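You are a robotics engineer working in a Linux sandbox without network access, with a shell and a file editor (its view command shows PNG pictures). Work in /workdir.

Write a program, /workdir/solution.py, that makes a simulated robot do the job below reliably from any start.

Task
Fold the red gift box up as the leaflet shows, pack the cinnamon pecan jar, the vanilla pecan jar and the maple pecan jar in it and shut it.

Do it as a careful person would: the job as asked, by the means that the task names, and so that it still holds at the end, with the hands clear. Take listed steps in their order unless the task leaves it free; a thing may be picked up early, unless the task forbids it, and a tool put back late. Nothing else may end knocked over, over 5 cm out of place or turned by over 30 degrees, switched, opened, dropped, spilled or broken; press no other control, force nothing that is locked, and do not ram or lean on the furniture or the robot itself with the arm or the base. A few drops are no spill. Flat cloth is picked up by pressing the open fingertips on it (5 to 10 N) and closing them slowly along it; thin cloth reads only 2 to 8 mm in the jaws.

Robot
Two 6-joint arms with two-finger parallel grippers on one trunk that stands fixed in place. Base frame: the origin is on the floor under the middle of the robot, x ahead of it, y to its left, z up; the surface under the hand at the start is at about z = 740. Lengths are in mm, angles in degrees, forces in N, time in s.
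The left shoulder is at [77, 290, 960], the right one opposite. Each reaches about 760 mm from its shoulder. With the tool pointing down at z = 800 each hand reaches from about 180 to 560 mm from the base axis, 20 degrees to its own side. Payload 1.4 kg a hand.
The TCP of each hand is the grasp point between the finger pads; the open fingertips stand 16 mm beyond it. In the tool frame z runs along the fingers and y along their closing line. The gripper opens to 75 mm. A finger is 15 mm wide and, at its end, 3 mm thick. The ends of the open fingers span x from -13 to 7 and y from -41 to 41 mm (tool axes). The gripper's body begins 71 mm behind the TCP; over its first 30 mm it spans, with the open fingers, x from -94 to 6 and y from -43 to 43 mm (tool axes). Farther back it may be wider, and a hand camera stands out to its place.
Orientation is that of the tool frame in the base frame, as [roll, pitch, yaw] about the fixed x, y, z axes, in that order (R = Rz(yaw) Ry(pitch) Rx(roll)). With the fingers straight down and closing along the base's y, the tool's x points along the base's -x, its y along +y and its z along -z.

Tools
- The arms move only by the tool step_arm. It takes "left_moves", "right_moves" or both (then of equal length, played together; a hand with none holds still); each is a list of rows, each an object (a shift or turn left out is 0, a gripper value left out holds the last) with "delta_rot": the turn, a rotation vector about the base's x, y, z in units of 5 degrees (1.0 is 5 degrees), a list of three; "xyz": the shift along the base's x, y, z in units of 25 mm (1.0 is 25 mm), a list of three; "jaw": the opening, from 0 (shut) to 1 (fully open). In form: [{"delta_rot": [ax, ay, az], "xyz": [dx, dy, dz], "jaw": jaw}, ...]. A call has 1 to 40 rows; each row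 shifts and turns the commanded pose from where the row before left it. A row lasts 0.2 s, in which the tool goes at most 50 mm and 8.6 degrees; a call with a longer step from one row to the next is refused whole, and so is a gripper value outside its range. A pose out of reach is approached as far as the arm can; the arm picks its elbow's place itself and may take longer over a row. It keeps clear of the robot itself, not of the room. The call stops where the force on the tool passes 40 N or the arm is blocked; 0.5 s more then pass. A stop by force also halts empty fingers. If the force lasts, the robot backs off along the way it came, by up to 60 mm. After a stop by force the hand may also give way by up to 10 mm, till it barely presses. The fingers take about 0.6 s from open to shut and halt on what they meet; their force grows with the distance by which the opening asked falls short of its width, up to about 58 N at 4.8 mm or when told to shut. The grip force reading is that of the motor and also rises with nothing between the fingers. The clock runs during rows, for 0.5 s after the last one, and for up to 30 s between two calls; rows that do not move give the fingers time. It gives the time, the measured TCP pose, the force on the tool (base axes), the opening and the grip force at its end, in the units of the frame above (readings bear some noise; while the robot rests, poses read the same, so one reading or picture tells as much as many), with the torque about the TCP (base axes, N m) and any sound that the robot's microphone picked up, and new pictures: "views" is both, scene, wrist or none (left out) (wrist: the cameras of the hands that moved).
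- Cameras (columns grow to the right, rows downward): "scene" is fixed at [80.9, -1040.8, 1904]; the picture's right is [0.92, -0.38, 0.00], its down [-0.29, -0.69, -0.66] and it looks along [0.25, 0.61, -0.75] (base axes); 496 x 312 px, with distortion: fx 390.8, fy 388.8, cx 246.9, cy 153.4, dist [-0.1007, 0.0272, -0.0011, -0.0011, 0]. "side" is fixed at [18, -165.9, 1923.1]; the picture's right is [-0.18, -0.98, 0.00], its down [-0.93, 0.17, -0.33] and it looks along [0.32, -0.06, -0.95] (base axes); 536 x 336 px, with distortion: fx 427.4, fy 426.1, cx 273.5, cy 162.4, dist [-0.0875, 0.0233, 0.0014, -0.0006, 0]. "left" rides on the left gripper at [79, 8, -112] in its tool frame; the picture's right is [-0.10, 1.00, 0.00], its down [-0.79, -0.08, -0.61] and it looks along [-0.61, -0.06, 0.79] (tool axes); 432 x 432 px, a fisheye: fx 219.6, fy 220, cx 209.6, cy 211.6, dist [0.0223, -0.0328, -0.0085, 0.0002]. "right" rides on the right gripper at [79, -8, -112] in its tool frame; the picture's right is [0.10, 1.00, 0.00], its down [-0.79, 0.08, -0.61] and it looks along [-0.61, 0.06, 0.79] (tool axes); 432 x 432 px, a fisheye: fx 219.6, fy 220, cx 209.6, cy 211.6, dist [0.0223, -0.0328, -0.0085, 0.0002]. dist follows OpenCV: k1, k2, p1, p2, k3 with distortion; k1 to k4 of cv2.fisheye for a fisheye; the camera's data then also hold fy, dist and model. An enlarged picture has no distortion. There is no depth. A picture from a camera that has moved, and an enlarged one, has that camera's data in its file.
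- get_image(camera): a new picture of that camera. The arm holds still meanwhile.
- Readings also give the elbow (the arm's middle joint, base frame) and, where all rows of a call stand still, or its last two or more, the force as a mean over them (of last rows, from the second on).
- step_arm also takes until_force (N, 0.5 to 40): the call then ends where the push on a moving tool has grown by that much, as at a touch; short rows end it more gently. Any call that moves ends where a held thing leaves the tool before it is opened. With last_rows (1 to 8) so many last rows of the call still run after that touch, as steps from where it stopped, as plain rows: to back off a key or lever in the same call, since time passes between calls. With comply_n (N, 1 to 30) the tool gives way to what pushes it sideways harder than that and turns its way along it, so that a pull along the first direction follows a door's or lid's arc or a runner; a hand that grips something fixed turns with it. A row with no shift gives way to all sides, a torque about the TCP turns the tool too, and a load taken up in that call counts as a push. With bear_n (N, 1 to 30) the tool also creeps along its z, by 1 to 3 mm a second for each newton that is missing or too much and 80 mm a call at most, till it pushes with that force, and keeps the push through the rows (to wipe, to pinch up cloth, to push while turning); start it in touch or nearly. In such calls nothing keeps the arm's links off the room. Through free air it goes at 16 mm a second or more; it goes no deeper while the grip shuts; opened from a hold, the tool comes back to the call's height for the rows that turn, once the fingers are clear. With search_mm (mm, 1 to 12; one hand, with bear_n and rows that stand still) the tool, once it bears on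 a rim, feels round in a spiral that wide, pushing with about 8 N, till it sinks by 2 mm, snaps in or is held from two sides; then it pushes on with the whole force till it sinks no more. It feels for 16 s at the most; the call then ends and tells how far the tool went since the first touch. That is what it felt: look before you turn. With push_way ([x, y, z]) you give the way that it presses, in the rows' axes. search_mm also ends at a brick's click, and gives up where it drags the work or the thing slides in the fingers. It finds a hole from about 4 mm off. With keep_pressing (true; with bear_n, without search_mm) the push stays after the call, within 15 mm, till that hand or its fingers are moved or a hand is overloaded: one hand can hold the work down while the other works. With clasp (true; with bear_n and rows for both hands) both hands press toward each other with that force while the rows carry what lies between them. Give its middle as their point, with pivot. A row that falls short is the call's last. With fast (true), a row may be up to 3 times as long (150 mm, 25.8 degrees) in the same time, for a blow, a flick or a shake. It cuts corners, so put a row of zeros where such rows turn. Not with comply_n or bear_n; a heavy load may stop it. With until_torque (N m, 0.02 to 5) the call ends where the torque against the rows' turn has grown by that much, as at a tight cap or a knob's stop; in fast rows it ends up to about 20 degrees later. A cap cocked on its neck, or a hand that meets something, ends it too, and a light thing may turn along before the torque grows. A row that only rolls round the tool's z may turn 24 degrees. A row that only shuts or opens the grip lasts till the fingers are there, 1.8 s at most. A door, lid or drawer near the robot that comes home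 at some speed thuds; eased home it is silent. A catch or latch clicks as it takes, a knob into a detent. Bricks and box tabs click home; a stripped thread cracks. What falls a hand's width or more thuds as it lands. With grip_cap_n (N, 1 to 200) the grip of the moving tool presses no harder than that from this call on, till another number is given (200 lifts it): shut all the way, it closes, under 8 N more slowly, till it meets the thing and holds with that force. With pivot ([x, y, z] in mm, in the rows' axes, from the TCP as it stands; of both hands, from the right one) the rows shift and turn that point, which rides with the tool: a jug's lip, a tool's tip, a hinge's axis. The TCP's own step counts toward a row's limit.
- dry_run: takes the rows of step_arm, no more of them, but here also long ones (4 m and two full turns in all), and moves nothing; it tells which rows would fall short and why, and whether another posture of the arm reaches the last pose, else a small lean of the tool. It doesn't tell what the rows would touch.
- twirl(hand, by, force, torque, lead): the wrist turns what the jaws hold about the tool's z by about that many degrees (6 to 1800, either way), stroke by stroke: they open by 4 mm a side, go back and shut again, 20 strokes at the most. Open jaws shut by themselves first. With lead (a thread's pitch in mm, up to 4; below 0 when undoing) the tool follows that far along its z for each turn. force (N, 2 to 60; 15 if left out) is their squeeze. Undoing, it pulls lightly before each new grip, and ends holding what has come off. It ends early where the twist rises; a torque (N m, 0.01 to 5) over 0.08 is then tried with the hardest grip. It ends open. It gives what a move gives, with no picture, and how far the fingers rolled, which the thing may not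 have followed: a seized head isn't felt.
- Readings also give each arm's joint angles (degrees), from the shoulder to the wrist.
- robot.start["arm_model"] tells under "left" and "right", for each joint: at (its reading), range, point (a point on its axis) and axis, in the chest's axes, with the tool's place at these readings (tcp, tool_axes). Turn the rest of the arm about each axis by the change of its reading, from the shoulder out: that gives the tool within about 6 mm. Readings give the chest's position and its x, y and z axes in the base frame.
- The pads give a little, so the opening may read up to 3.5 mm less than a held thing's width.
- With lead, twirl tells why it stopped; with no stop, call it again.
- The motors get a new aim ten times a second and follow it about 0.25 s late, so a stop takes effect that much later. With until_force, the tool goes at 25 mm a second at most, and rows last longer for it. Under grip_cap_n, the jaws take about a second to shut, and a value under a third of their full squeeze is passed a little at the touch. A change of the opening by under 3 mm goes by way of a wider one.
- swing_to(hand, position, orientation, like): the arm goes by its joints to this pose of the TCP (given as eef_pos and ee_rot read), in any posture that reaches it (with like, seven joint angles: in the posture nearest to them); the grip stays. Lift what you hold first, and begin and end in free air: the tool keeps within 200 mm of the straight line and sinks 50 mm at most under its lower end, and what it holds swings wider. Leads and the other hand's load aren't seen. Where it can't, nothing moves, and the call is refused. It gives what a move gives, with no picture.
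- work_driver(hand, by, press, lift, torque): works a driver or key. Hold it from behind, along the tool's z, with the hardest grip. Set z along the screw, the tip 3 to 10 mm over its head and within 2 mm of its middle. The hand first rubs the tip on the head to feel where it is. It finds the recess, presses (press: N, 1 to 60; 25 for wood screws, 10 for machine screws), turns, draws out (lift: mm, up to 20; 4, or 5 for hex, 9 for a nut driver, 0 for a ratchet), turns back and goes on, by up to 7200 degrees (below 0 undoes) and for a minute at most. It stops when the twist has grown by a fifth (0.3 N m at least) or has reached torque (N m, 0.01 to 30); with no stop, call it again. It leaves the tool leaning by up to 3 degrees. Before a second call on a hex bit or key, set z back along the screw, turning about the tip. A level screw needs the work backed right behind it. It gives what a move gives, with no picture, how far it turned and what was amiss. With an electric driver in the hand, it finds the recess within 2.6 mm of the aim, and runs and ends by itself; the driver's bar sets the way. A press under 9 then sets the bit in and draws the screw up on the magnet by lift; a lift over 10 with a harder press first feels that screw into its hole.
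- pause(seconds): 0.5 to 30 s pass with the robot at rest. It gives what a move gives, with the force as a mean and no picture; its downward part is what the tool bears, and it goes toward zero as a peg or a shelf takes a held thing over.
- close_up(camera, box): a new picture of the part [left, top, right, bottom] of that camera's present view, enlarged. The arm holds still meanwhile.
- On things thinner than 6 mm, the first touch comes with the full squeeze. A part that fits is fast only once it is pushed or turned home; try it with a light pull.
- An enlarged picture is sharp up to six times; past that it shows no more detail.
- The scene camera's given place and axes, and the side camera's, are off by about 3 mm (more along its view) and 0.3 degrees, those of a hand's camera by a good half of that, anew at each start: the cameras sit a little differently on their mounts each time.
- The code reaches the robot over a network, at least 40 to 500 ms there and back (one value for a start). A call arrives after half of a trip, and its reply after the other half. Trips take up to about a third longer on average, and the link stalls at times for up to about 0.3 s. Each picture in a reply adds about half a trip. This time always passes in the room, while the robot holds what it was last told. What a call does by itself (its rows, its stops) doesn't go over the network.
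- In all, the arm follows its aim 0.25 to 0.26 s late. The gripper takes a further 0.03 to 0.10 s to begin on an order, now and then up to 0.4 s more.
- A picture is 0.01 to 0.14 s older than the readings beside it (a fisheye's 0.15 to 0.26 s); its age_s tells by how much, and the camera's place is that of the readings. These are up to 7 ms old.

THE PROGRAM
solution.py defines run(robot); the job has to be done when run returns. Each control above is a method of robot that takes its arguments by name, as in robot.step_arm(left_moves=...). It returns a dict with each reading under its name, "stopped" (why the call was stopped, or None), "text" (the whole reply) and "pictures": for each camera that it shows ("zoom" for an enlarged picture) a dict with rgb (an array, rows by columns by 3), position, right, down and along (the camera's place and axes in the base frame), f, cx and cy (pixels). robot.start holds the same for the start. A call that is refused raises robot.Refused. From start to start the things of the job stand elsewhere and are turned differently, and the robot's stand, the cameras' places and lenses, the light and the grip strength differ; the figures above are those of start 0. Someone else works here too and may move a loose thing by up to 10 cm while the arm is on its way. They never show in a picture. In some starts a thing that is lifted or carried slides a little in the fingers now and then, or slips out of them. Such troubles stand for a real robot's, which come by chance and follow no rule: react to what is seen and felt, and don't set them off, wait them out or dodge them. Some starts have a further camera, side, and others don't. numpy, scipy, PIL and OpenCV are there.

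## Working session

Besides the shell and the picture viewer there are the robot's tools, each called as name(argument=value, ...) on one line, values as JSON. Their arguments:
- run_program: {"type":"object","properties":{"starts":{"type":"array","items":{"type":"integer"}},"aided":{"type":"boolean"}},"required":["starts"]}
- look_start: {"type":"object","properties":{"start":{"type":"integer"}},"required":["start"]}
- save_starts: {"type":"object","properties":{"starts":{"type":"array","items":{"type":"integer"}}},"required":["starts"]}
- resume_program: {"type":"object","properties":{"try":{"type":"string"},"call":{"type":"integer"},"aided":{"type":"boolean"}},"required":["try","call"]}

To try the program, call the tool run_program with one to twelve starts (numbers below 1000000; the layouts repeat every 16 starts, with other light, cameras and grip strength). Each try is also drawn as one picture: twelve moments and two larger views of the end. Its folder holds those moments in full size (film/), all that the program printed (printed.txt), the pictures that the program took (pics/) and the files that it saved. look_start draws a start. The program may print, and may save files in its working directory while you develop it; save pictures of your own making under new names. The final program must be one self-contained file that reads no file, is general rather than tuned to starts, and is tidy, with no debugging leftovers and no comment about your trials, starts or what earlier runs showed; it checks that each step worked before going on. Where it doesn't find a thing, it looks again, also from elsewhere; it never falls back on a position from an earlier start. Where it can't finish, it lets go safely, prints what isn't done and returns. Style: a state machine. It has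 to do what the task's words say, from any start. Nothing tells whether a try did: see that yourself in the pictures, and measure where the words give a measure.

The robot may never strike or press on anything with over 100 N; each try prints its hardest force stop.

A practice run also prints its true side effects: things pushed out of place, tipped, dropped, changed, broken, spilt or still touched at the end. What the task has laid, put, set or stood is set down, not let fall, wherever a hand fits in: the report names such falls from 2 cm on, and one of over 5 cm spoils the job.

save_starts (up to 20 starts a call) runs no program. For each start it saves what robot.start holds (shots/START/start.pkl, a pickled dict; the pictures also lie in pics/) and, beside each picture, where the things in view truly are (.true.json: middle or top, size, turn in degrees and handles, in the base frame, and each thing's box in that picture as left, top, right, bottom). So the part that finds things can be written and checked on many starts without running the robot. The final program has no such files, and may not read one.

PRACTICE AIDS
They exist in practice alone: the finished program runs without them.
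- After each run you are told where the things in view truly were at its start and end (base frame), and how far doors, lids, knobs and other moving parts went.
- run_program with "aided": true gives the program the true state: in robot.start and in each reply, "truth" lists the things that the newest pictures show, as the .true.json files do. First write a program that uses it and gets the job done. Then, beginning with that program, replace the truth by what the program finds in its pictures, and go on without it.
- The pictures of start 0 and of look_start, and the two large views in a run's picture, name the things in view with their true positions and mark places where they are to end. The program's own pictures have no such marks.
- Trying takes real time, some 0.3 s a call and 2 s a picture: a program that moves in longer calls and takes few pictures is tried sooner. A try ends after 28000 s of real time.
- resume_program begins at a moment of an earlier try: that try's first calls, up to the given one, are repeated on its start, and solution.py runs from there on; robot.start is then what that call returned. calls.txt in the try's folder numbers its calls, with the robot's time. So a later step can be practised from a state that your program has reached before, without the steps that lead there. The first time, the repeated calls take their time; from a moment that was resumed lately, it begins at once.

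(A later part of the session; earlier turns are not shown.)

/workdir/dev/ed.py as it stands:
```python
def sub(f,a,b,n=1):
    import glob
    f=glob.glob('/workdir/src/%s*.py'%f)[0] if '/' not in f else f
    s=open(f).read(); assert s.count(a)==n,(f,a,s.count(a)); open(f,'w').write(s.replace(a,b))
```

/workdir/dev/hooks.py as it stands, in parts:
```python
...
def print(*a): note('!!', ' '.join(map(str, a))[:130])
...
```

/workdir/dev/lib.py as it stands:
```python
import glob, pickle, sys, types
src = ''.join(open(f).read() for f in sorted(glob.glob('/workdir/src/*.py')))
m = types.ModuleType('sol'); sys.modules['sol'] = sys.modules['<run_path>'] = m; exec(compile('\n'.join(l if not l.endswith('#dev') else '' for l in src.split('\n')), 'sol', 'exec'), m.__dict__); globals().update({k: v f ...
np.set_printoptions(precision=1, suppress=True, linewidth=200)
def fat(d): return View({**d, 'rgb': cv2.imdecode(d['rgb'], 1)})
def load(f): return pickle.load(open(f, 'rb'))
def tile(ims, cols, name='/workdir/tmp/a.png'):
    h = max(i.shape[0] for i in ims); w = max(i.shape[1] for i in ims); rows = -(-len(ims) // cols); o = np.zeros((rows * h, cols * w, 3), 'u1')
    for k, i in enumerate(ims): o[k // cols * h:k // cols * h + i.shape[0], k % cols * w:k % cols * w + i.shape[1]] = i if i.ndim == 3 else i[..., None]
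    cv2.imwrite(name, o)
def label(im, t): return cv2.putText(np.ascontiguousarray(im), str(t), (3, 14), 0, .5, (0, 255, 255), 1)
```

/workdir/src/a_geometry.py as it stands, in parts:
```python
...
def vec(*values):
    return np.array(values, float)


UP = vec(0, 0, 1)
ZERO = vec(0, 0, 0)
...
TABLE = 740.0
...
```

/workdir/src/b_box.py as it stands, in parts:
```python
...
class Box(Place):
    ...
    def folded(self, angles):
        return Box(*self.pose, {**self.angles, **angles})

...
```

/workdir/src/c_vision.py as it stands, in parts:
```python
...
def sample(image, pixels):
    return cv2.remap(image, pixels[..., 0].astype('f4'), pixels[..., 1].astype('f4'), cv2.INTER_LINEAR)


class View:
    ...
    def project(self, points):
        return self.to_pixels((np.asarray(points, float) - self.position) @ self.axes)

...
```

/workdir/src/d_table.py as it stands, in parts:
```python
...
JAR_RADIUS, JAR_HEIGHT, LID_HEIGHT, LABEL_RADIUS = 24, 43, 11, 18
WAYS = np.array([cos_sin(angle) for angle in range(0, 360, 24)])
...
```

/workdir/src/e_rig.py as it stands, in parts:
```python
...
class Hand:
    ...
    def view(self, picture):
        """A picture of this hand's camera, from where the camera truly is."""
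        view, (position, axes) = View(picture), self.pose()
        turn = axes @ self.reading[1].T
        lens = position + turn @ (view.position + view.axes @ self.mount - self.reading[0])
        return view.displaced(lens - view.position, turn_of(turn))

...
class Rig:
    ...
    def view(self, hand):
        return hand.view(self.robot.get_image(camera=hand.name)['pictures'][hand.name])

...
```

View /workdir/tmp/a.png

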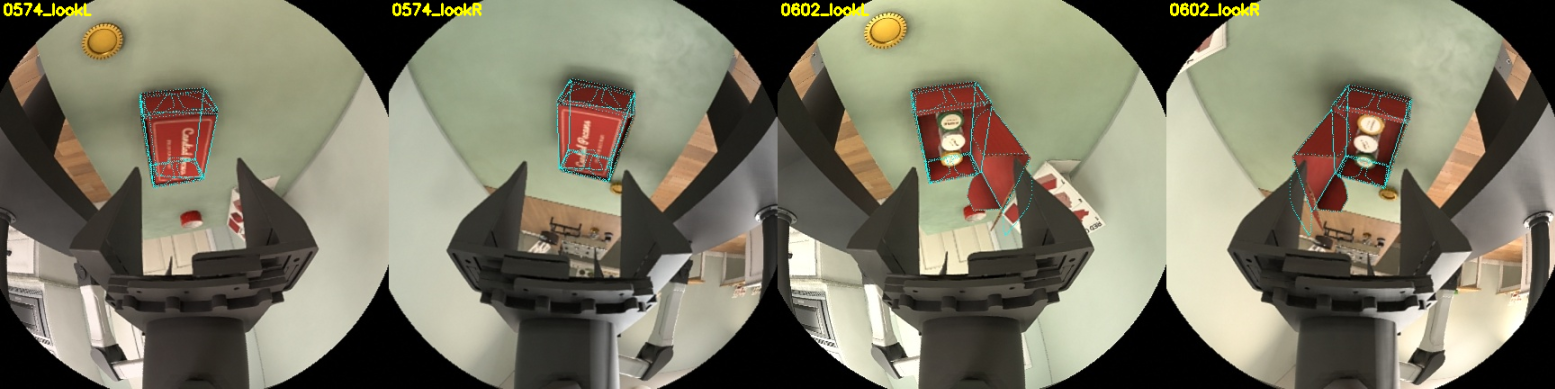

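```bash
cd /workdir; awk '/back_ears/{f=1} f' runs/078_start24/log.txt | cut -c1-170 | head -52; echo; awk '/fold_wings/{f=1} f' runs/078_start27/log.txt | cut -c1-190 | head -32; grep work runs/078_start24/log.txt
```

```text
# 183 back_ears t=220 real=261
  186 aim  err 0,8,0 L146/0.98(1,2,1) feL=88/81
  level [1.3]
  193 rocked | L 80,121,14 e -2,-2,-1 F -1,2,23 o47.8
  196 rocked | L 80,119,13 e -2,-3,-2 F -1,2,14 o39.6
  199 rocked | L 80,121,14 e -2,-1,-2 F -3,3,12 o40.0
  202 look 350,-23,0 err 0,5,0 L144/0.98(0,-1,-2) feL=88/81 beL=6/6
# 202 back_ears t=252 real=294
  205 aim  err 0,5,0 L141/0.98(0,0,2) feL=88/81
  level [1.5]
  211 rocked | L 80,122,13 e -2,-1,-2 F 0,2,24 o48.5
  214 rocked | L 80,122,15 e -2,0,-1 F -2,2,17 o48.3
  217 rocked | L 81,121,13 e -1,-2,-3 F -3,3,14 o39.8
  220 look 349,-22,0 err -1,5,0 L145/0.98(0,0,-2) feL=88/81 beL=7/7
# 220 back_ears t=279 real=322
  223 aim  err -1,5,0 L140/0.98(-1,-1,2) feL=88/81
  level [1.5]
  228 rocked | L 80,121,14 e -2,-2,-2 F -1,2,25 o48.3
   > 230 stopped in row 10 (left hand): the force on the tool passed its limit at 40 N
  !! folding the back ears in: stopped in row 10 (left hand): the force on the tool passed its limit at 40 N (the readings are from aft
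# 230 back_ears t=294 real=337
  233 trouble | L 81,130,4 e 0,0,0 F 0,2,4 o47.7 | R 0,-275,110 e 0,0,0 F 0,-1,0 o0.0
  240 look 350,-23,0 err 1,8,0 L345/0.96(0,0,-1) R342/0.97(0,-1,0) feL=88/81 beL=7/8 feR=86/81 beR=0/0
  243 aim  err 1,8,0 L147/0.98(0,2,1) feL=88/81
  level [1.3]
  250 rocked | L 81,120,15 e -1,-3,0 F -2,4,21 o48.2
  253 rocked | L 81,122,16 e -1,-1,0 F -2,3,17 o48.1
  256 rocked | L 81,121,14 e -1,-2,-2 F -3,3,11 o39.9
  259 look 349,-23,0 err 0,6,0 L141/0.98(1,0,-2) feL=88/81 beL=8/8
# 259 back_ears t=335 real=379
  262 aim  err 0,6,0 L142/0.98(0,1,3) feL=88/81
  level [1.5]
  268 rocked | L 79,122,15 e -3,-1,-1 F 0,1,25 o48.4
  271 rocked | L 79,123,17 e -3,0,1 F -2,2,20 o48.4
   > 273 stopped in row 10 (left hand): the force on the tool passed its limit at 40 N
  !! folding the back ears in: stopped in row 10 (left hand): the force on the tool passed its limit at 40 N (the readings are from aft
# 273 back_ears t=357 real=402
  276 trouble | L 80,131,5 e 0,0,0 F 1,2,3 o47.2 | R 0,-273,110 e 0,2,0 F 0,0,0 o0.0
  283 look 350,-24,0 err 1,9,0 L345/0.96(0,-1,-2) R342/0.97(1,1,0) feL=88/81 beL=7/8 feR=86/81 beR=0/0
  286 aim  err 1,9,0 L144/0.98(1,2,1) feL=88/81
  level [2.1]
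  295 rocked | L 80,121,14 e -2,-2,-2 F 3,-1,22 o47.9
  298 rocked | L 79,120,14 e -3,-2,-3 F -1,2,14 o40.1
  301 rocked | L 79,122,14 e -3,-1,-2 F -3,4,11 o39.9
  304 look 349,-24,0 err 0,7,0 L144/0.98(1,0,-2) feL=88/81 beL=7/7
# 304 back_ears t=399 real=443
  307 aim  err 0,7,0 L141/0.98(0,1,4) feL=88/81
  level [1.5]
  313 rocked | L 80,122,15 e -2,-1,0 F 0,2,26 o49.6
  316 rocked | L 81,123,17 e -1,0,1 F -1,2,19 o48.8
  319 rocked | L 81,123,17 e -1,1,1 F -2,3,19 o48.4
  322 look 349,-22,0 err 0,8,0 L144/0.98(0,-1,-3) feL=88/80 beL=11/11

# 466 fold_wings t=720 real=786
  469 aim  err 10,-1,0 L227/0.90(-1,-1,1) R192/0.95(1,-1,4) 
  474 grip wings | L 54,132,142 e -1,-1,2 F -2,1,0 o1.8 | R 55,-132,138 e 1,1,-2 F 5,0,-1 o2.0
   > 475 stopped in row 26 (left hand): the arm was blocked (arm near the other arm); the commanded pose is now the measured one
  !! folding the lid wings in: stopped in row 26 (left hand): the arm was blocked (arm near the other arm); the commanded pose is now t
# 475 fold_wings t=736 real=810
  478 trouble | L -2,111,145 e 0,0,0 F 2,0,2 o2.0 | R -8,-69,142 e 0,0,0 F 2,1,2 o2.0
  485 look 404,19,0 err 8,-1,0 L271/0.95(0,-1,0) R230/0.91(-1,2,-2) lid=3/1 wingL=24/49 wingR=53/52
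  489 aim  err 8,-1,0 L189/0.99(2,4,0) R222/0.93(-1,2,-1) wingL=25/49
  501 look 426,4,0 err 10,3,0 L285/0.93(-1,-1,1) R272/0.92(0,2,-1) wingL=29/49
# 501 fold_wings t=768 real=849
  504 aim  err 10,3,0 L207/0.94(0,2,0) R229/0.88(1,-1,2) topL=86/75 wingL=29/49
  507 grip wings | L 38,124,142 e 4,-4,5 F -4,2,6 o0.1 | R 24,-119,135 e 2,-3,0 F 2,-1,2 o2.0
  !! folding the lid wings in: the fingers missed the wings
# 507 fold_wings t=778 real=859
  510 trouble | L 38,124,142 e 4,-4,5 F -4,2,6 o0.1 | R 24,-119,135 e 2,-3,0 F 2,-1,2 o2.0
  517 look 435,1,-9 err 10,3,0 L307/0.96(1,-1,0) R232/0.94(0,2,0) lid=6/5 topL=86/75 wingL=38/48 wingR=52/52
  521 aim  err 10,3,0 L200/0.99(0,1,1) R228/0.93(2,0,0) wingL=38/48
  531 look 429,1,-1 err 11,4,0 L285/0.94(0,-1,-1) R280/0.94(-1,1,-1) wingL=39/48
# 531 fold_wings t=806 real=894
  535 aim  err 11,4,0 L196/0.99(1,3,1) R226/0.93(1,-1,1) wingL=40/48
  545 look 408,17,0 err 10,5,0 L281/0.95(0,-1,-1) R274/0.96(-1,2,-1) wingL=41/48
# 545 fold_wings t=825 real=912
  548 aim  err 10,5,0 L329/0.96(0,1,-1) R283/0.97(0,0,0) wingL=42/48
  554 squeezed | L 60,60,133 e -2,-2,1 F -1,0,1 o7.7 | R 59,-61,134 e -3,1,2 F -4,-2,1 o7.2
  558 look 405,17,-1 err 10,5,0 L277/0.94(0,0,1) R271/0.96(-1,1,0) lid=3 wingL=92/92 wingR=85/92
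# 558 fold_wings t=842 real=932
  561 aim  err 10,5,0 L305/0.96(-1,3,0) R234/0.96(1,0,0) wingR=85/92
  565 squeezed | L 63,60,136 e -2,-2,3 F -5,1,1 o8.1 | R 63,-62,132 e -2,0,-1 F -3,-1,-2 o6.8
  569 look 406,19,-1 err 10,6,0 L287/0.95(0,0,-1) R276/0.96(-1,1,0) lid=4 wingL=97/98 wingR=92/96
# 569 fold_wings t=858 real=950
# 569 shut_lid t=858 real=950
  work [400. -25.   0.] front 176.0
```

```bash
cd /workdir; cat src/f_fold.py
```

```text
# ---------------------------------------------------------------- folding

MIDDLE = Place(425, 0, 0)
BLANK_EDGE = EDGE_POINT[::3]


def ear_place(work):
    """The place, nearer than the work place, at which the hands reach the back ears."""
    return Place(np.interp(abs(work.y), (20, 65), (360, 335)), work.y, 0)


def choose_work_place(table):
    """Where to lay the blank: near the middle, on the table, and with room for the hands at its sides."""
    def cost(place):
        stands = (place, ear_place(place))
        blank = min(table.clearance(stand.world(BLANK_EDGE)[:, :2]).min() for stand in stands)
        hands = table.clearance(stands[1].world([(x, y, 0) for x in (0, 50) for y in (238, -238)])[:, :2]).min()
        return place.y ** 2 + 20 * place.x + 100 * max(18 - blank, 0) ** 2 + 6 * max(70 - hands, 0) ** 2

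    nearest = np.clip(table.front + 143, 400, 440)
    return min((Place(x, y, 0) for x in np.arange(nearest, 441, 10) for y in range(-130, 131, 5)), key=cost)


def plan_slide(table, box, target):
    """Poses that take the flat blank to the target past the things on the table."""
    span = target.pose - box.pose

    def route(shares, detour):
        via = box.pose + span * shares + vec(0, detour, 0)
        return np.r_[np.linspace(box.pose, via, 9), np.linspace(via, target.pose, 9)[1:]]

    def cost(poses):
        edges = np.array([Place(*pose).world(BLANK_EDGE)[:, :2] for pose in poses])
        length = np.linalg.norm(np.diff(edges, axis=0), axis=-1).mean(1).sum()
        near_robot = np.maximum(150 - edges[..., 0].min(1), 0).mean()
        return length + 2 * near_robot + np.sqrt((np.maximum(16 - table.clearance(edges), 0) ** 4).sum())

    return min((route(shares, detour) for shares in itertools.product((0.5, 0, 1), repeat=3)
                for detour in (0, -40, 40)), key=cost)


def slide_blank(rig, poses):
    """Draws the blank along the poses with two fingertips, as far as it turns by 45 degrees."""
    poses = [pose for pose in poses if abs(pose[2] - poses[0][2]) <= 45]
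    half_turn = (poses[-1][2] - poses[0][2]) / 2
    spread, out = (124, 0) if max(rig.box['outerL'], rig.box['outerR']) < 10 else (64, 8)
    paths = {}
    for hand in rig.hands:
        grip = vec(10, 0, 3) + rz(-rig.box.yaw - half_turn) @ vec(0, spread * hand.side, 0)
        spots = np.array([Place(*pose).world(grip) for pose in poses])
        leans = np.interp(np.linalg.norm(spots[:, :2] - hand.foot, axis=1), (475, 550), (0, 18))
        paths[hand] = [goal(Place(*spot[:2], 0), hand, 3 * UP, out + lean, 4 + lean)._replace(push=7 * way - 10 * UP)
                       for spot, lean, way in zip(spots, leans, unit(np.diff(spots, axis=0, prepend=spots[:1])))]
    rig.approach({hand: path[0]._replace(position=path[0].position + 15 * UP, push=ZERO)
                  for hand, path in paths.items()}, 110)
    rig.land(rig.hands, 15, 10)
    rig.go({hand: [target._replace(position=target.position + hand.goal.position - path[0].position) for target in path]
            for hand, path in paths.items()}, step=15)
    tell(rig, 'slid')  #dev
    rig.shift(rig.hands, push=-10 * UP)
    rig.shift(rig.hands, 25 * UP, push=ZERO, step=10)
    rig.box = rig.box.moved(poses[-1])


def check_grip(hands, what):
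    tell(hands, 'grip ' + what)  #dev
    if min(hand.opening for hand in hands) < 0.8:
        raise Trouble(f'the fingers missed the {what}')


class Hinge:
    """A crease that lies on the table and the panel on it, as one hand works on them."""

    def __init__(self, rig, hand, name, point, outward, length, width, aside=0):
        self.box, self.hand, self.name, self.length, self.width, self.aside = rig.box, hand, name, length, width, aside
        self.point, self.outward = vec(*point, HALF_CARD), vec(*outward, 0)
        self.angle = self.box[name]
        self.bite = min((length * cos_sin(self.angle)[1] - 7.5) / cos_sin(55)[1], 18)

    def along(self, angle):
        cos, sin = cos_sin(angle)
        return cos * self.outward + sin * UP

    def goal(self, offset, angle, jaw=0, across=0, push=ZERO):
        """The fingertips at an offset from the crease, the fingers in line with a panel at that angle.

        across picks a point between the fingertips, toward the inner one.
        """
        point = self.point + offset
        if self.outward[0]:
            return goal(self.box, self.hand, point, self.aside, 90 - angle, -90, jaw, (0, across, 16), push)
        way = self.outward[1]
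        return goal(self.box, self.hand, point, way * (90 - angle), self.aside, 0, jaw, (0, -way * across, 16), push)

    def held(self, angle, jaw=0, withdrawn=0):
        return self.goal((self.length - self.bite + withdrawn) * self.along(angle), angle, jaw)


def front_hinge(rig, aside):
    return Hinge(rig, rig.left if rig.box.y > 10 else rig.right, 'front', (-56.5, 40), (-1, 0), 65.2, 200, aside)


def ear_hinge(rig, hand, aside, crossed=False):
    """The back ear on that hand's side; crossed, the other hand works on it."""
    worker, way = (rig.other(hand), -1) if crossed else (hand, 1)
    return Hinge(rig, worker, 'back_ear' + hand.tag, (82, 100 * way), (0, way), 52, 60, aside)


def side_hinge(rig, hand):
    return Hinge(rig, hand, 'inner' + hand.tag, (0, 174), (0, 1), 64.2, 107)


def pry(rig, hinges, height):
    """Pinches flat panels between their edge and their crease and rocks them up a little."""
    hands, length = [hinge.hand for hinge in hinges], hinges[0].length
    wide = min(length + 11, 75)
    rig.approach({hinge.hand: hinge.goal(hinge.outward * length / 2 + 10 * UP, 87.5, wide) for hinge in hinges}, height)
    above = {hand: hand.goal.position[2] for hand in hands}
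    rig.land(hands, 10, 20)
    level = {hand: hand.goal.position[2] - above[hand] + 11.5 for hand in hands}
    note('level', list(level.values()))  #dev

    def play(steps, lift=0, **options):
        rig.go({hinge.hand: [hinge.goal((level[hinge.hand] + lift) * UP - hinge.outward * (gap - length) / 2, angle,
                                        gap if gap == wide else gap - 12, gap / 2, -press * UP)
                             for angle, gap, press in steps] for hinge in hinges}, **options)

    for low, top, press in ((87.5, 118, 20), (89, 120, 14), (89, 120, 12)):
        play([(low, wide, 0.7 * press)] * 2 + [(low, length, press)] * 5, grip_cap_n=12)
        play([(angle, length, press) for angle in (89, 91, 93, 96, top)], turn=4)
        tell(hands, 'rocked')  #dev
        play([(top, wide, 8)] * 2)
    play([(100, wide, 0)], lift=30, grip_cap_n=200)
    rig.glance(hands, {hinge.name: 14 for hinge in hinges})


def clamp(rig, hinges):
    """Takes slightly raised panels by their edges and brings them up to 55 degrees."""
    ready, shut, lift = {}, {}, {}
    for hinge in hinges:
        def bitten(angle):
            return hinge.length * hinge.along(angle) - hinge.bite * hinge.along(55)

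        tip = bitten(hinge.angle) - HALF_CARD * UP
        ready[hinge.hand] = hinge.goal(tip + hinge.outward * (5 + hinge.bite * cos_sin(55)[0]), 55, 30, -15)
        shut[hinge.hand] = [hinge.goal(tip, 55, jaw, -max(jaw, 20) / 2) for jaw in (30, 20, 20, 0)]
        lift[hinge.hand] = [hinge.goal(bitten(angle), 55, 0, -across)
                            for angle, across in np.linspace((hinge.angle, 6), (55, 0), 6)]
    rig.approach(ready, 65)
    rig.go(shut, step=6, grip_cap_n=200)
    rig.go(lift)
    check_grip(list(ready), 'panel')


def bend_up(rig, hinge, top=106):
    """Bends a clamped panel to that angle, follows it back and lets go."""
    rest = rest_angle(top) + 4
    rig.go({hinge.hand: [hinge.held(angle) for angle in arc(55, top)]})
    tell([hinge.hand], 'bent')  #dev
    rig.go({hinge.hand: [hinge.held(angle) for angle in arc(top, rest)]
            + [hinge.held(rest, 30)] * 3 + [hinge.held(rest, 30, hinge.bite + 15)]})
    rig.watch({hinge.name: rest - 5})


def push_over(rig, hinges, top, last_force=0):
    """Presses standing panels over with the tips of the shut fingers, and lets them come back."""
    def touch(hinge, angle, load, gap=0):
        radius, normal = hinge.length - 11, hinge.along(angle + 90)
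        force = crease_moment(hinge.width, angle) / radius + np.interp(angle, (125, 150), (0, last_force))
        offset = radius * hinge.along(angle) - 4.5 * normal - 3 * UP + gap * hinge.outward
        return hinge.goal(offset, 70, push=load * force * normal)

    rig.approach({hinge.hand: touch(hinge, hinge.angle, 0, 17) for hinge in hinges}, 85)
    rig.go({hinge.hand: [touch(hinge, angle, min(load, 1))
                         for angle, load in np.linspace((hinge.angle, 0), (top, 1.9), 26)] for hinge in hinges})
    tell(rig, 'over')  #dev
    rig.go({hinge.hand: [touch(hinge, angle, load, 10 * (1 - load) ** 3)
                         for angle, load in np.linspace((top, 0.8), (rest_angle(top), 0), 8)] for hinge in hinges})
    rig.shift([hinge.hand for hinge in hinges], 35 * UP)


def twist_front_ears(rig, place):
    """Takes both front ears, carries the blank by them to the place and bends them far in, one by one."""
    box = rig.box

    def grip(hand, angle, jaw=0, at=place, tilt=0, lift=0):
        cos, sin = cos_sin(angle)
        point = vec(-56.5, 100, HALF_CARD + lift) + ry(box['front'] - 90) @ vec(36 * sin, 36 * cos, 38)
        return goal(at, hand, point, -tilt * cos, 90 - box['front'] + tilt * sin, min(90 - angle, 60), jaw)

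    start = {hand: box['front_ear' + hand.tag] for hand in rig.hands}
    rig.approach({hand: grip(hand, start[hand], 60, box, lift=45) for hand in rig.hands}, 85)
    rig.shift(rig.hands, -45 * UP, step=20)
    rig.go({hand: [grip(hand, angle, jaw, box)
                   for angle, jaw in np.linspace((start[hand], 50), (max(start[hand], 30), 0), 6)]
            for hand in rig.hands}, grip_cap_n=200)
    check_grip(rig.hands, 'front ears')
    rig.go({hand: [grip(hand, angle, 0, box) for angle in arc(max(start[hand], 30), 72)]
            + [grip(hand, 72)] for hand in rig.hands})
    rig.box = box.moved(place.pose).folded({'front_ear' + hand.tag: max(start[hand], 35) for hand in rig.hands})
    rig.shift(rig.hands, jaw=8)
    rig.go({hand: [grip(hand, 72, jaw, tilt=17) for jaw in (8, 8, 0)] for hand in rig.hands})
    check_grip(rig.hands, 'front ears')
    for hand in rig.hands:
        rig.box = rig.box.folded({'front_ear' + hand.tag: 62})
        rig.go({hand: [grip(hand, angle, tilt=17) for angle in arc(72, 163)]})
        rig.go({hand: [grip(hand, angle, tilt=17) for angle in arc(163, 85)]})
    rig.shift(rig.hands, jaw=40)


def side_point(outer, curl, reach, proud=0):
    """The point of a side's inner wall at that reach from its crease, standing proud of its outer face."""
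    def ray(angle):
        return vec(0, *cos_sin(angle))

    return (vec(0, 103.2, HALF_CARD) + 65 * ray(outer) + 6.9 * ray(outer + curl / 2)
            + reach * ray(outer + curl) + proud * ray(outer + curl - 90))


def bend_sides(rig, hinges):
    """Stands the clamped sides upright, follows them back and lets go."""
    def held(hinge, outer, curl, jaw=0, withdrawn=0):
        point = side_point(outer, curl, hinge.length - hinge.bite + withdrawn)
        return goal(hinge.box, hinge.hand, point, 90 - outer - curl, jaw=jaw)

    rig.go({hinge.hand: [held(hinge, outer, max(55 - outer, 4)) for outer in range(0, 90, 8)] for hinge in hinges})
    tell(rig, 'sides up')  #dev
    rig.go({hinge.hand: [held(hinge, outer, 8) for outer in range(80, 45, -8)]
            + [held(hinge, 48, 8, 30)] * 3 + [held(hinge, 48, 8, 30, 35)] for hinge in hinges})


def carry(rig, hands, place):
    """Takes the box, which the hands hold, to the place."""
    box = rig.box
    rig.go({hand: [hand.goal._replace(position=place.world(box.local(hand.goal.position)),
                                      axes=place.axes @ box.axes.T @ hand.goal.axes)] for hand in hands}, 15, 4)
    rig.box = box.moved(place.pose)


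def raise_back_wall(rig, place):
    """Stands the back wall up by its ears; ends at the place with the right hand holding the right ears."""
    left, right = rig.hands

    def ear(hand, wall, lean, jaw=0, withdrawn=0):
        point = vec(56.5, 100, 0) + ry(-wall) @ vec(40, 0, 28) + withdrawn * ry(-lean) @ UP
        return goal(rig.box, hand, point, back=lean, jaw=jaw)

    start = rig.box['back']
    rig.approach({right: ear(right, start, start + 15, 30, 40), left: ear(left, 55, 18, 30, 50)}, 125)
    rig.go({right: [ear(right, start, start, 30)]})
    rig.shift([right], jaw=0, grip_cap_n=200)
    check_grip([right], 'right back ear')
    rig.go({right: [ear(right, angle, angle) for angle in arc(start, 57)]})
    rig.go({left: [ear(left, 55, 18, 30)]})
    rig.shift([left], jaw=0, grip_cap_n=200)
    check_grip([left], 'left back ear')
    carry(rig, rig.hands, place)
    rig.go({right: [ear(right, 57, 57, 30)] * 3
            + [ear(right, 57, 45, 30, 70), goal(rig.box, right, (-20, 110, 140), 0, 30)]})
    rig.go({left: [ear(left, angle, angle - 37) for angle in arc(55, 89)]})

    rig.go({right: [goal(rig.box, right, (-10, 110, 120), 0, 20, jaw=75)]})
    rig.box = rig.box.folded({'back': 89, **both(back_ear=90)})
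    rig.glance(rig.hands, {})
    rig.travel({right: goal(rig.box, right, (1, 100, 22), 0, 30, jaw=24)}, 85)
    rig.settle([right])
    rig.shift([right], jaw=0, grip_cap_n=10)
    rig.shift([right], -8 * UP, push=-12 * UP, step=2)
    rig.shift([right], push=-4 * UP, grip_cap_n=200)
    check_grip([right], 'right ears')
    rig.shift([left], jaw=25)
    rig.shift([left], vec(-50, 0, 70))


def roll_side(rig, hand):
    """Stands a side up, rolls its inner wall over the ears and presses it home; tells whether the tabs clicked."""
    box, clicks = rig.box, rig.clicks
    outer, curl = box['outer' + hand.tag], box['top' + hand.tag] + box['inner' + hand.tag]

    def touch(outer, curl, gap=0):
        lean = min(np.clip(105 - outer - curl, 30, 50), np.interp(curl, (82, 162), (50, 0)))
        reach = np.interp(curl, (100, 140, 180), (45, 52, 44))
        point = side_point(outer, curl, reach, 1.5 + 3 * (outer + curl < 150)) + vec(20, gap, 0)
        if curl > 85:
            jaw = np.clip((104.2 - point[1]) / cos_sin(lean)[0], 9.5, 75)
        else:
            jaw = np.interp(outer + curl, (70, 140), (0, 60))
        return goal(box, hand, point, lean, 43, 0, jaw, (0, -jaw / 2, 16), -1.5 * (90 < curl < 150) * UP)

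    def press(force):
        return goal(box, hand, (-36, 100, 72), 0, 46, 0, 9.5, PALM_EDGE, -0.7 * force * UP)

    def press_home():
        for force in range(8, 33, 8):
            rig.go({hand: [press(force)]}, step=2)
            probe(hand, 'press %d clicks %d' % (force, rig.clicks - clicks))  #dev
            if rig.clicks >= clicks + 2 or hand.force[2] > 28:
                break
        rig.go({hand: [press(0)]})

    rig.travel({hand: touch(outer, curl, gap=32)}, 135)
    rig.settle([hand])
    curls = np.interp(range(7), (0, 3, 6), (curl, min(curl + 15, max(curl, 70)), max(curl, 70)))
    rig.go({hand: [touch(*angles) for angles in zip(np.linspace(outer, 90, 7), curls)] + [touch(90, max(curl, 90))]})
    probe(hand, 'stood')  #dev
    for start in (max(curl, 90), 140, 140, 140, 140):
        rig.go({hand: [touch(90, angle) for angle in arc(start, 180, step=7)]})
        probe(hand, 'rolled')  #dev
        if hand.opening < 14:
            with contextlib.suppress(Trouble):
                press_home()
        if rig.clicks >= clicks + 2:
            return True
    rig.go({hand: [touch(90, angle) for angle in arc(180, 90)] + [touch(50, 85, gap=32)]})
    return False


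def with_locked_side(box, hand):
    folds = {'outer': 90, 'top': 85, 'inner': 94, 'front_ear': 89.5, 'back_ear': 89.5}
    return box.folded({name + hand.tag: angle for name, angle in folds.items()})


def stays_locked(rig, hand):
    """Whether a side that the hand has let go stands locked; if not, notes how far it has sprung back."""
    rig.go({hand: [goal(rig.box, hand, (-30, 175, 180), 10, 20, -40, 75)]})
    views, locked = [rig.view(hand)], with_locked_side(rig.box, hand)
    sprung = [rig.box.folded({'outer' + hand.tag: outer, 'top' + hand.tag: 25, 'inner' + hand.tag: inner})
              for outer in range(25, 66, 5) for inner in range(20, 91, 10)]
    rig.box = max([locked, *sprung], key=lambda box: overlap(views, box))
    note('stays', overlap(views, locked), max(overlap(views, box) for box in sprung)); shot('stays', views[0], rig.box)  #dev
    return rig.box is locked


def wall_grip(box, hand, jaw, withdrawn=0):
    """The fingers astride a side wall near its front end."""
    return goal(box, hand, (-22 - withdrawn / 3, 100, 54 + withdrawn), 0, 47, 0, jaw)


def take_walls(rig, hands):
    rig.go({hand: [goal(rig.box, hand, (-80, 190, 160), 10, 20, -40, 36)] for hand in hands})
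    rig.approach({hand: wall_grip(rig.box, hand, 36, 30) for hand in hands}, 100)
    rig.go({hand: [wall_grip(rig.box, hand, 36), wall_grip(rig.box, hand, 6)] for hand in hands}, grip_cap_n=200)


def leave_walls(rig, hands):
    rig.shift(hands, jaw=26, push=ZERO)
    rig.shift(hands, vec(-30, 0, 80))
    rig.go({hand: [goal(rig.box, hand, (-70, 170, 170), 10, 20, -40, 36)] for hand in hands})
```

```bash
cd /workdir/dev; cat prys.py; python3 prys.py 078 | cut -c1-420; sed -n '1,200p' ../src/a_geometry.py | sed -n '1,40p'
```

```text
import sys,glob,re
for d in sorted(sum((glob.glob('/workdir/runs/%s_*'%a) for a in sys.argv[1:]),[])):
    o=[];cur=[]
    for l in open(d+'/log.txt'):
        if 'rocked' in l: cur.append('+'.join('%d'%round(float(x)) for x in re.findall(r' o([\d.]+)',l)))
        elif cur and ' look ' in l: o.append(' '.join(cur)+'>'+' '.join(re.findall(r'(\w+=-?\d+)',l)).replace('inner','').replace('front','f')); cur=[]
    print(d[14:],' | '.join(o))
078_start17 
078_start19 62 61 61>f=15 | 48 39 40>beL=6 | 48 39 39>beL=7 | 50 49 47>beL=15 | 49 49 47>beR=16 | 60+58 59+58 58+59>L=12 R=13 | 59 56 56>L=22
078_start23 61 61 60>f=18 | 54 49 48>beL=17 | 53 49 48>feR=87 beR=17 | 60+60 60+59 59+59>L=13 R=12 feR=87
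078_start24 62 62 60>f=16 | 48 40 40>feL=88 beL=6 | 48 48 40>feL=88 beL=7 | 48>feL=88 beL=7 feR=86 beR=0 | 48 48 40>feL=88 beL=8 | 48 48>feL=88 beL=7 feR=86 beR=0 | 48 40 40>feL=88 beL=7 | 50 49 48>feL=88 beL=11 | 49 49 49>feL=88 beL=18 | 50 49 47>feR=86 beR=14 | 59+60 60+60 59+59>L=11 feL=88 R=11 feR=86 | 59+59 58+58 58+58>L=16 feL=88 R=15 feR=86
078_start25 64 61 60>f=17 | 51 49 49>beL=16 | 50 49 48>beR=16 | 51+60 59+60 59+59>L=11 R=14 | 63 63 58>L=19
078_start26 63 61 58>f=20 | 52 48 48>beL=17 | 52 48 49>feR=88 beR=16 | 52+52 59+61 60+59>L=12 R=14 feR=88 | 64 61 58>L=17 feR=88
078_start27 52 61 61>f=16 | 49 48 40>beL=7 | 49 48 49>beL=15 | 49 49 48>feR=88 beR=11 | 49 49 48>feR=88 beR=18 | 59+52 60+52 59+52>L=12 R=0 feR=88 | 59+60 59+60 59+59>L=16 R=14 feR=88
078_start31 65 61 60>f=16 | 50 48 48>beL=16 | 53 49 48>beR=17 | 60+60 60+60 59+59>L=13 R=14
078_start33 62 61 60>f=16 | 49 47 46>beL=13 | 50 47 40>beR=8 | 48 48 48>beR=13 | 59+60 59+60 59+58>L=11 R=12 | 58 57 57>L=18
078_start36 65 61 60>f=16 | 54 48 46>feL=86 beL=15 | 50 49 47>beR=14 | 60+60 59+58 59+58>L=13 feL=86 R=15
078_start39 65 61 61>f=16 | 53 48 48>beL=16 | 54 49 48>feR=86 beR=17 | 52+61 65+60 59+58>L=12 R=14 feR=86 | 63 63 57>L=23 feR=86
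078_start44 
"""Folds the red gift box from its flat blank, packs the three pecan jars in it and shuts it.

The hand cameras match a model of the folding blank to the box's outline. That gives the box's
place, the angle of each crease and the true place of each hand. Card springs back, so every
crease is bent well past the angle at which it is to stay. Units: mm, degrees, N.
"""
import contextlib
import copy
import itertools
import re
from collections import Counter, namedtuple

import cv2
import numpy as np
from scipy.optimize import minimize


# ---------------------------------------------------------------- geometry

def vec(*values):
    return np.array(values, float)


UP = vec(0, 0, 1)
ZERO = vec(0, 0, 0)
DOWN = np.diag([-1.0, 1.0, -1.0])
TABLE = 740.0


def rotation(turn):
    """The matrix of a rotation vector."""
    return cv2.Rodrigues(np.radians(np.asarray(turn, float)))[0]


def turn_of(matrix):
    """The rotation vector of a matrix."""
    axis = vec(matrix[2, 1] - matrix[1, 2], matrix[0, 2] - matrix[2, 0], matrix[1, 0] - matrix[0, 1])
    size = np.linalg.norm(axis) + 1e-12
    return axis / size * np.degrees(np.arctan2(size, np.trace(matrix) - 1))
```

```bash
cd /workdir
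cat > tmp/e1.py <<'E'
import sys; sys.path.insert(0,'/workdir/dev')
from ed import sub
sub('d', '''def find_lids(view, low=(130, -640), high=(800, 640), height=JAR_HEIGHT, cell=2.0):
    """The jar lids within a rectangle: pale discs in a yellow, white or green rim."""
''', '''def lid_images(view):
    """The view's pallor and warmth, in which a lid stands out."""
    levels = np.log(view.rgb + 40)
    return levels.min(-1), 2.2 * np.minimum(levels[..., 0] - levels[..., 1], 0.1)


def find_lids(view, low=(130, -640), high=(800, 640), height=JAR_HEIGHT, cell=2.0, hidden=2):
    """The jar lids within a rectangle: pale discs in a yellow, white or green rim, hidden in so many ways at most."""
''')
sub('d', '''    levels = np.log(view.rgb + 40)
    pallor, warmth = levels.min(-1), 2.2 * np.minimum(levels[..., 0] - levels[..., 1], 0.1)
    rim_steps''', '''    pallor, warmth = lid_images(view)
    rim_steps''')
sub('d', "np.sort(falls, 0)[2]", "np.sort(falls, 0)[hidden]")
sub('d', '''def covers_card(''', '''def locate_lid(view, lid):
    """The middle of a lid seen from near; its distance is told by its size."""
    plain = lid.jar == 'vanilla'
    radius, (pallor, warmth) = JAR_RADIUS if plain else LABEL_RADIUS, lid_images(view)
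    middle, ways = vec(*lid.spot, TABLE + JAR_HEIGHT), np.c_[WAYS, np.zeros(len(WAYS))]
    depths = plain * LID_HEIGHT * (ways @ (view.position - middle) > radius)
    steps, slopes = np.arange(-4, 4.1, 0.25), ways + UP
    for _ in range(2):
        lines = middle + ways[:, None] * (radius + steps)[:, None] - depths[:, None, None] * UP
        drops = np.maximum(-np.diff(sample(pallor + plain * warmth, view.project(lines))), 1e-4) ** 3
        misses, weights = drops @ (steps[1:] - 0.125) / drops.sum(1), np.ones(len(ways))
        for scale in (2, 1, 0.5, 0.5):
            change = np.linalg.lstsq(slopes * weights[:, None], misses * weights, rcond=None)[0]
            weights = 1 / (1 + ((misses - slopes @ change) / scale) ** 2)
        middle = view.position + (middle + change * (1, 1, 0) - view.position) * radius / (radius + change[2])
    return middle


def covers_card(''')
sub('e', '''        views = [self.view(hand) for hand in self.hands]
        box = self.box.folded(expected)
''', '''        for hand in self.hands:
            hand.nudge = ZERO
        views = [self.view(hand) for hand in self.hands]
        box = self.box.folded(expected)
''')
sub('e', '''the sag of two wrist joints.
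    """''', '''the sag of two wrist joints.
    The nudge is what the last look showed beyond that model.
    """''')
E
python3 tmp/e1.py; cat > dev/t_close.py <<'E'
import sys,re,os; sys.path.insert(0,'/workdir/dev')
from lib import *
for d in sorted(sum((glob.glob('/workdir/runs/'+a) for a in sys.argv[1:]),[])):
    o=''
    for f in sorted(glob.glob(d+'/*_jar.pkl')):
        v,spot=load(f)[:2]; v=fat(v); o+=' '+'+'.join('%s%d(%d,%d,%d)'%(l.jar[0],100*l.score,*np.round(locate_lid(v,l)-vec(*spot,783))) for l in find_lids(v,spot-70,spot+70,cell=1.,hidden=5) )+';'
    print(d.split('/')[-1][:3]+'/'+d.split('start')[1],o)
E
python3 dev/t_close.py '078*' '076*'
```

```text
076/0  c70(4,-6,-1); c64(1,-3,-1); c67(11,5,-1); c61(2,2,-1); v43(12,8,-5); v50(5,-1,-4); m74(7,8,0); m72(0,1,0)+v7(15,-12,-2);
076/1 
076/11  v59(2,-2,-2); v55(3,-2,-2);
076/12  m33(-1,0,0); m32(2,1,-1); c71(11,2,-2); c68(3,-1,-2); v51(9,4,-5); v49(8,0,-5); m79(16,0,0); m78(2,-1,-1);
076/13  c69(3,-3,-3); c63(4,-2,-3); c68(10,3,-2); c67(3,0,-2); v50(10,8,-3); v45(7,0,-4); m75(8,7,-3); m64(4,2,-3);
076/14  c68(3,0,-1); c65(2,1,0); v55(5,-4,-2); v54(4,-3,-3); m77(5,1,-2); m72(4,1,-3);
076/2  c69(2,-3,2); c68(-1,1,0)+v4(12,-13,-5)+v3(18,-11,-4); c68(5,2,0); c67(1,0,0); v57(4,-3,-3); v55(4,-3,-2); m74(-1,1,0); m71(0,-1,-1);
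076/3  v3(-57,59,-5)+v3(-57,62,1)+v56(3,-4,-4); v55(4,-4,-4); m72(0,0,3); m70(-3,0,3);
076/4  c72(2,0,-2); c70(2,0,-1); v54(2,-2,-3)+v10(-28,-10,12); v38(-4,1,2); c73(13,3,-3); c65(5,0,-2); v44(14,3,-5); v48(7,-1,-5); m75(8,1,-2); m73(2,0,-2)+v7(28,6,-11);
076/5  m75(2,8,-1); m75(0,2,-1); c67(10,5,-3); c66(4,-1,-3); v69(8,0,-6); v63(2,-7,-6); m76(11,4,-2); m71(3,1,-2);
076/6  c69(4,2,-2); c65(3,1,-2); v55(4,2,-3)+v3(-3,6,-6); v50(5,-2,-5); m75(10,-1,-2); m71(3,1,-2)+v8(-5,-13,6)+v7(12,-15,-6)+v9(8,-7,-2);
076/8  c68(6,-5,-5); c63(6,-5,-6); v65(6,-10,-5); v61(4,-8,-5); c69(12,4,-4); c66(7,-2,-4); v64(10,3,-6); v60(8,-3,-5); m78(7,2,-1)+v8(1,-16,11)+v13(28,11,-7); m75(2,1,-1);
078/17  c67(14,-13,-4); c63(11,-7,2); c67(15,-16,1); c60(6,-2,3); ; c66(16,-11,3); c67(18,-11,3);
078/19  v55(10,39,-4)+v3(3,57,-2)+v4(22,50,1); m77(0,0,2); m76(-2,2,2); c68(28,13,-5)+v15(-70,30,-3); c70(8,-10,-4); c65(4,-2,-5); v61(8,-6,-6); v53(8,-4,-6); m74(5,-1,-3); m69(3,2,-3);
078/23  m74(2,-2,0); m75(0,0,-1); c72(11,4,-4)+v9(27,5,-10); c71(5,-1,-3); v59(15,6,-5); v56(9,-2,-5); m75(10,11,1)+v4(29,10,1); m71(-1,-2,0);
078/24  c66(5,-5,-5); c61(6,-3,-5); v60(4,-6,-5); v57(5,-6,-5); c69(11,5,-4); c62(6,0,-6); v60(13,5,-6); v59(7,-2,-6); m74(7,3,-1)+v12(21,-6,-4); m70(2,4,-2);
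078/25  v61(6,-8,-1); v59(2,-2,-1); m77(3,7,-2); m75(3,1,-2)+v12(4,-16,4)+v6(23,13,-7)+v10(12,-12,2); c70(11,-3,-3); c68(3,-2,-2); ; v60(9,-4,-4); v51(6,-5,-4); m78(5,4,-3); m74(5,1,-3)+v8(11,-10,-3);
078/26  c72(2,-1,-3)+v15(60,1,3); c69(4,-1,-2)+v3(67,24,-5); c71(6,-1,-3)+v8(74,4,-4); c69(4,-1,-3)+v3(52,13,0); v60(8,0,-4); v58(5,-2,-4); m87(4,2,-2); m88(2,-1,-2);
078/27  v57(0,-2,-2)+v4(14,-25,-7); v54(3,-2,-2); c71(6,1,-2); c68(3,0,0); v48(6,4,-5); v46(7,-1,-5); m76(3,1,0)+v3(10,-7,1)+v3(12,-3,1); m68(1,0,-1)+v5(5,-23,0)+v10(-2,-12,6);
078/31  c70(3,-3,-3); c64(4,-3,-3); v60(5,-6,-3); v57(4,-3,-3); c70(6,5,-3); c62(4,-2,-3); v61(7,4,-3); v58(5,-1,-5); m78(8,6,-2); m72(3,0,-2)+v11(25,7,-5);
078/33  v57(71,-47,-9)+v13(53,-33,3); c67(14,-13,-1); c64(-1,-1,-3); v61(3,-7,-5); v58(5,-4,-4); c67(16,5,-3); c62(5,0,-5); v47(22,10,-6); v53(9,-3,-5); m76(10,7,0); m71(2,1,-1);
078/36  c71(2,0,0); c67(1,0,0); v53(2,-4,-2); v45(3,-1,-2); c68(6,0,-2); c66(4,0,-2); v50(11,3,-4); v53(5,0,-4); m76(7,1,-3)+v5(26,6,-6); m72(4,3,-3)+v8(20,-5,-1);
078/39  m76(1,0,0); m76(0,-1,1); c68(15,3,-4); c64(5,-4,-3); v53(18,5,-5); v55(7,-4,-5); m74(14,9,0); m72(1,-1,-1);
078/44  m31(0,2,-1); ; m30(0,2,-1); ; m30(0,1,-1); ; ; ;
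```

```bash
cd /workdir; cat > tmp/e2.py <<'E'
import sys,re; sys.path.insert(0,'/workdir/dev')
from ed import sub
s=open('/workdir/src/d_table.py').read()
s=re.sub(r'def locate_lid.*?\n\n\ndef covers_card','def covers_card',s,flags=re.S)
s=re.sub(r'def lid_images.*?\n\n\ndef find_lids','def find_lids',s,flags=re.S)
s=s.replace('''    pallor, warmth = lid_images(view)
''','''    levels = np.log(view.rgb + 40)
    pallor, warmth = levels.min(-1), 2.2 * np.minimum(levels[..., 0] - levels[..., 1], 0.1)
''')
open('/workdir/src/d_table.py','w').write(s)
E
python3 tmp/e2.py; cat > tmp/t.py <<'E'
import sys; sys.path.insert(0,'/workdir/dev')
from lib import *
import sol
orig=sol.name_lid
def spy(view, middle):
    def ring(image, radius): return sample(image, view.project(middle + radius * np.c_[WAYS, np.zeros(len(WAYS))])[None])[0]
    label, rim = ring(view.rgb, LABEL_RADIUS - 3.5), ring(view.rgb, JAR_RADIUS - 3); paper=np.median(label,0)
    print('   ',middle[:2]-spot,paper,'even %.2f %.2f stand %.2f pal %d'%(np.sort(label.min(1))[3]/paper.min(),np.sort(ring(view.rgb, 8)[:, 1])[9]/paper[1],ring((view.table | view.card).astype('f4'), JAR_RADIUS + 9).mean(),view.table_pallor),100*np.median(rim,0)/paper,orig(view,middle)); return orig(view,middle)
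sol.name_lid=spy
ims=[]
for f in ('078_start44/0050','078_start44/0052','078_start44/0174','078_start17/0103','078_start33/0038'):
    v,spot=load('/workdir/runs/%s_jar.pkl'%f); v=fat(v); print(f); find_lids(v,spot-70,spot+70,cell=1.,hidden=4)
    im=v.rgb.astype('u1')[...,::-1].copy(); im2=im.copy(); im2[v.table]//=2
    cv2.circle(im,tuple(int(x) for x in v.project((*spot,783))),3,(255,0,0)); ims.append(np.vstack([im[:260,60:370],im2[:260,60:370]]))
tile(ims,5)
E
python3 tmp/t.py
```

```text
078_start44/0050
    [-1.3  1.8] [254.  252.2 215.2] even 0.79 0.98 stand 0.87 pal 154 [29.3 46.8 35.4] maple
    [-9.9  1.9] [163.2 164.3 129. ] even 0.60 1.54 stand 0.83 pal 154 [87.2 87.6 97. ] None
    [ 9.9 47.5] [184.8 192.8 158. ] even 0.97 1.02 stand 0.49 pal 154 [ 99.5 100.   99.9] None
078_start44/0052
    [0.8 0.8] [241.1 224.1 188.1] even 0.69 1.00 stand 0.80 pal 142 [27.8 34.4 33.7] None
    [-43.7 -51.2] [169.7 180.4 147. ] even 0.90 1.01 stand 0.73 pal 142 [97.3 97.6 97.9] None
    [-43.5 -48.5] [168.7 179.6 146.3] even 0.90 1.01 stand 0.73 pal 142 [97.7 96.9 97. ] None
    [-7.1 -0.1] [ 95.4 120.4  80.9] even 0.82 1.92 stand 0.80 pal 142 [115.   92.  111.7] None
    [-6.5 -2.5] [149.5 159.1 123.1] even 0.55 1.45 stand 0.80 pal 142 [64.9 66.  66.6] None
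    [ 17.  -65.7] [78.8 76.8 69. ] even 0.94 1.75 stand 0.80 pal 142 [153.3 170.7 148.2] None
    [ 52. -14.] [156.1 165.3 134.9] even 0.95 1.01 stand 0.93 pal 142 [99.  99.6 99.8] None
    [ 54.7 -12.4] [158.4 167.  136.3] even 0.97 1.01 stand 0.93 pal 142 [100.2 100.5 100.7] None
078_start44/0174
    [-16.5   0.5] [136.1 140.8 120.4] even 0.70 1.38 stand 0.66 pal 152 [82.4 82.4 76.1] None
    [-1.9  1.2] [254.2 247.5 210.9] even 0.77 0.98 stand 0.84 pal 152 [27.2 46.3 33.9] None
    [-12.5   0.5] [ 94.4 122.2  82. ] even 0.75 2.01 stand 0.65 pal 152 [154.4 121.7 158.2] None
    [-12.5   2.5] [112.3 121.9  94.1] even 0.64 2.02 stand 0.67 pal 152 [127.1 118.7 134.7] None
    [-9.7  2.5] [170.6 152.6 121.1] even 0.61 1.63 stand 0.81 pal 152 [67.7 79.6 78.7] None
    [ 9.5 47.8] [181.  189.6 155.4] even 0.97 1.01 stand 0.47 pal 152 [100.   99.1 100.4] None
078_start17/0103
    [-19.9  10. ] [192.6 166.  116.1] even 0.46 1.19 stand 0.92 pal 155 [68.6 72.9 71.7] None
    [-23.8  14. ] [178.4 135.3  58.6] even 0.76 1.46 stand 1.00 pal 155 [ 66.3  91.  136.2] None
078_start33/0038
    [ 39.9 -29.3] [157.  121.9  58.1] even 0.83 1.28 stand 0.47 pal 104 [90.1 85.4 74.7] None
    [ 42.  -37.5] [172.6 152.7 123.7] even 0.34 1.03 stand 0.40 pal 104 [81.5 67.5 53.9] None
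    [ 42.5 -35.5] [171.2 150.8 122.3] even 0.36 1.05 stand 0.38 pal 104 [83.  76.1 42.5] None
    [ 42.5 -32. ] [168.1 144.8 114.7] even 0.37 1.09 stand 0.38 pal 104 [87.3 80.9 48.9] None
    [ 43.  -25.7] [164.3 122.7  71.4] even 0.67 1.26 stand 0.44 pal 104 [88.2 86.7 57.7] None
    [ 45.8 -36.1] [171.5 148.4 111.1] even 0.54 1.06 stand 0.29 pal 104 [82.4 71.5 50.1] None
    [ 48.5 -36.5] [174.5 156.3 125.7] even 0.82 1.01 stand 0.32 pal 104 [78.5 75.7 68.8] vanilla
    [ 51.3 -42.7] [174.7 156.6 126.2] even 0.90 1.01 stand 0.41 pal 104 [93.9 89.1 81.9] vanilla
    [ 50.5 -39.5] [171.8 153.2 125.1] even 0.91 1.02 stand 0.38 pal 104 [95.1 90.1 81.5] vanilla
    [ 51.7 -32.9] [172.  154.  124.9] even 0.88 1.01 stand 0.38 pal 104 [82.7 74.6 58.4] cinnamon
    [ 54.2 -41.7] [174.9 156.  126.9] even 0.93 0.97 stand 0.45 pal 104 [95.9 92.1 83.2] vanilla
    [-69.2 -46.3] [125.   48.9  41.8] even 0.94 0.99 stand 1.00 pal 104 [100.7 104.  102.5] None
    [-49.5 -48.5] [127.7  49.   40.6] even 0.95 0.97 stand 0.96 pal 104 [101.1 100.   99.8] None
    [-44.3 -51.1] [128.2  48.3  40.8] even 0.94 0.98 stand 0.99 pal 104 [ 99.  104.3 103.9] None
    [12.5 -9.5] [89.4 71.7 50.4] even 0.80 1.07 stand 0.73 pal 104 [111.7 137.9 142.4] None
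    [ 16.3 -10.9] [92.4 74.8 51.7] even 0.78 1.38 stand 0.73 pal 104 [118.4 136.3 109.8] None
    [ 25.7 -14.9] [134.6  99.3  50.6] even 0.83 1.09 stand 0.55 pal 104 [ 89.1  98.2 124.2] None
    [ 25.4 -11.8] [134.1  99.   48.6] even 0.88 1.10 stand 0.47 pal 104 [ 82.7  97.5 116.1] None
    [ 25.5 -21.5] [136.5  99.1  47.2] even 0.86 1.06 stand 0.47 pal 104 [ 96.7 103.3 114.7] None
    [ 26.  -18.5] [141.5 104.1  50.4] even 0.81 1.01 stand 0.53 pal 104 [ 83.7  93.7 111.1] None
    [ 35.3 -15.6] [144.4 107.2  44.4] even 0.90 1.05 stand 0.41 pal 104 [ 95.3  99.3 159. ] None
    [ 50.8 -40.7] [175.6 155.6 127.6] even 0.90 1.01 stand 0.40 pal 104 [88.6 88.2 86.2] vanilla
    [ 45.5 -47.5] [132.4 102.7  73.6] even 0.68 1.54 stand 0.47 pal 104 [100.4 104.1 115. ] None
    [ 45.9 -30.5] [157.7 137.4 108.8] even 0.48 1.14 stand 0.40 pal 104 [92.4 82.  56. ] None
    [ 48.5 -22.9] [146.  106.3  72.8] even 0.58 1.45 stand 0.27 pal 104 [ 98.1 102.7  93. ] None
    [ 61.  -48.5] [164.9 143.9 114.2] even 0.50 1.08 stand 0.63 pal 104 [91.8 88.3 78.1] None
    [ 61.5 -40.7] [170.  151.4 123.2] even 0.92 1.02 stand 0.65 pal 104 [94.8 89.  78.1] vanilla
```

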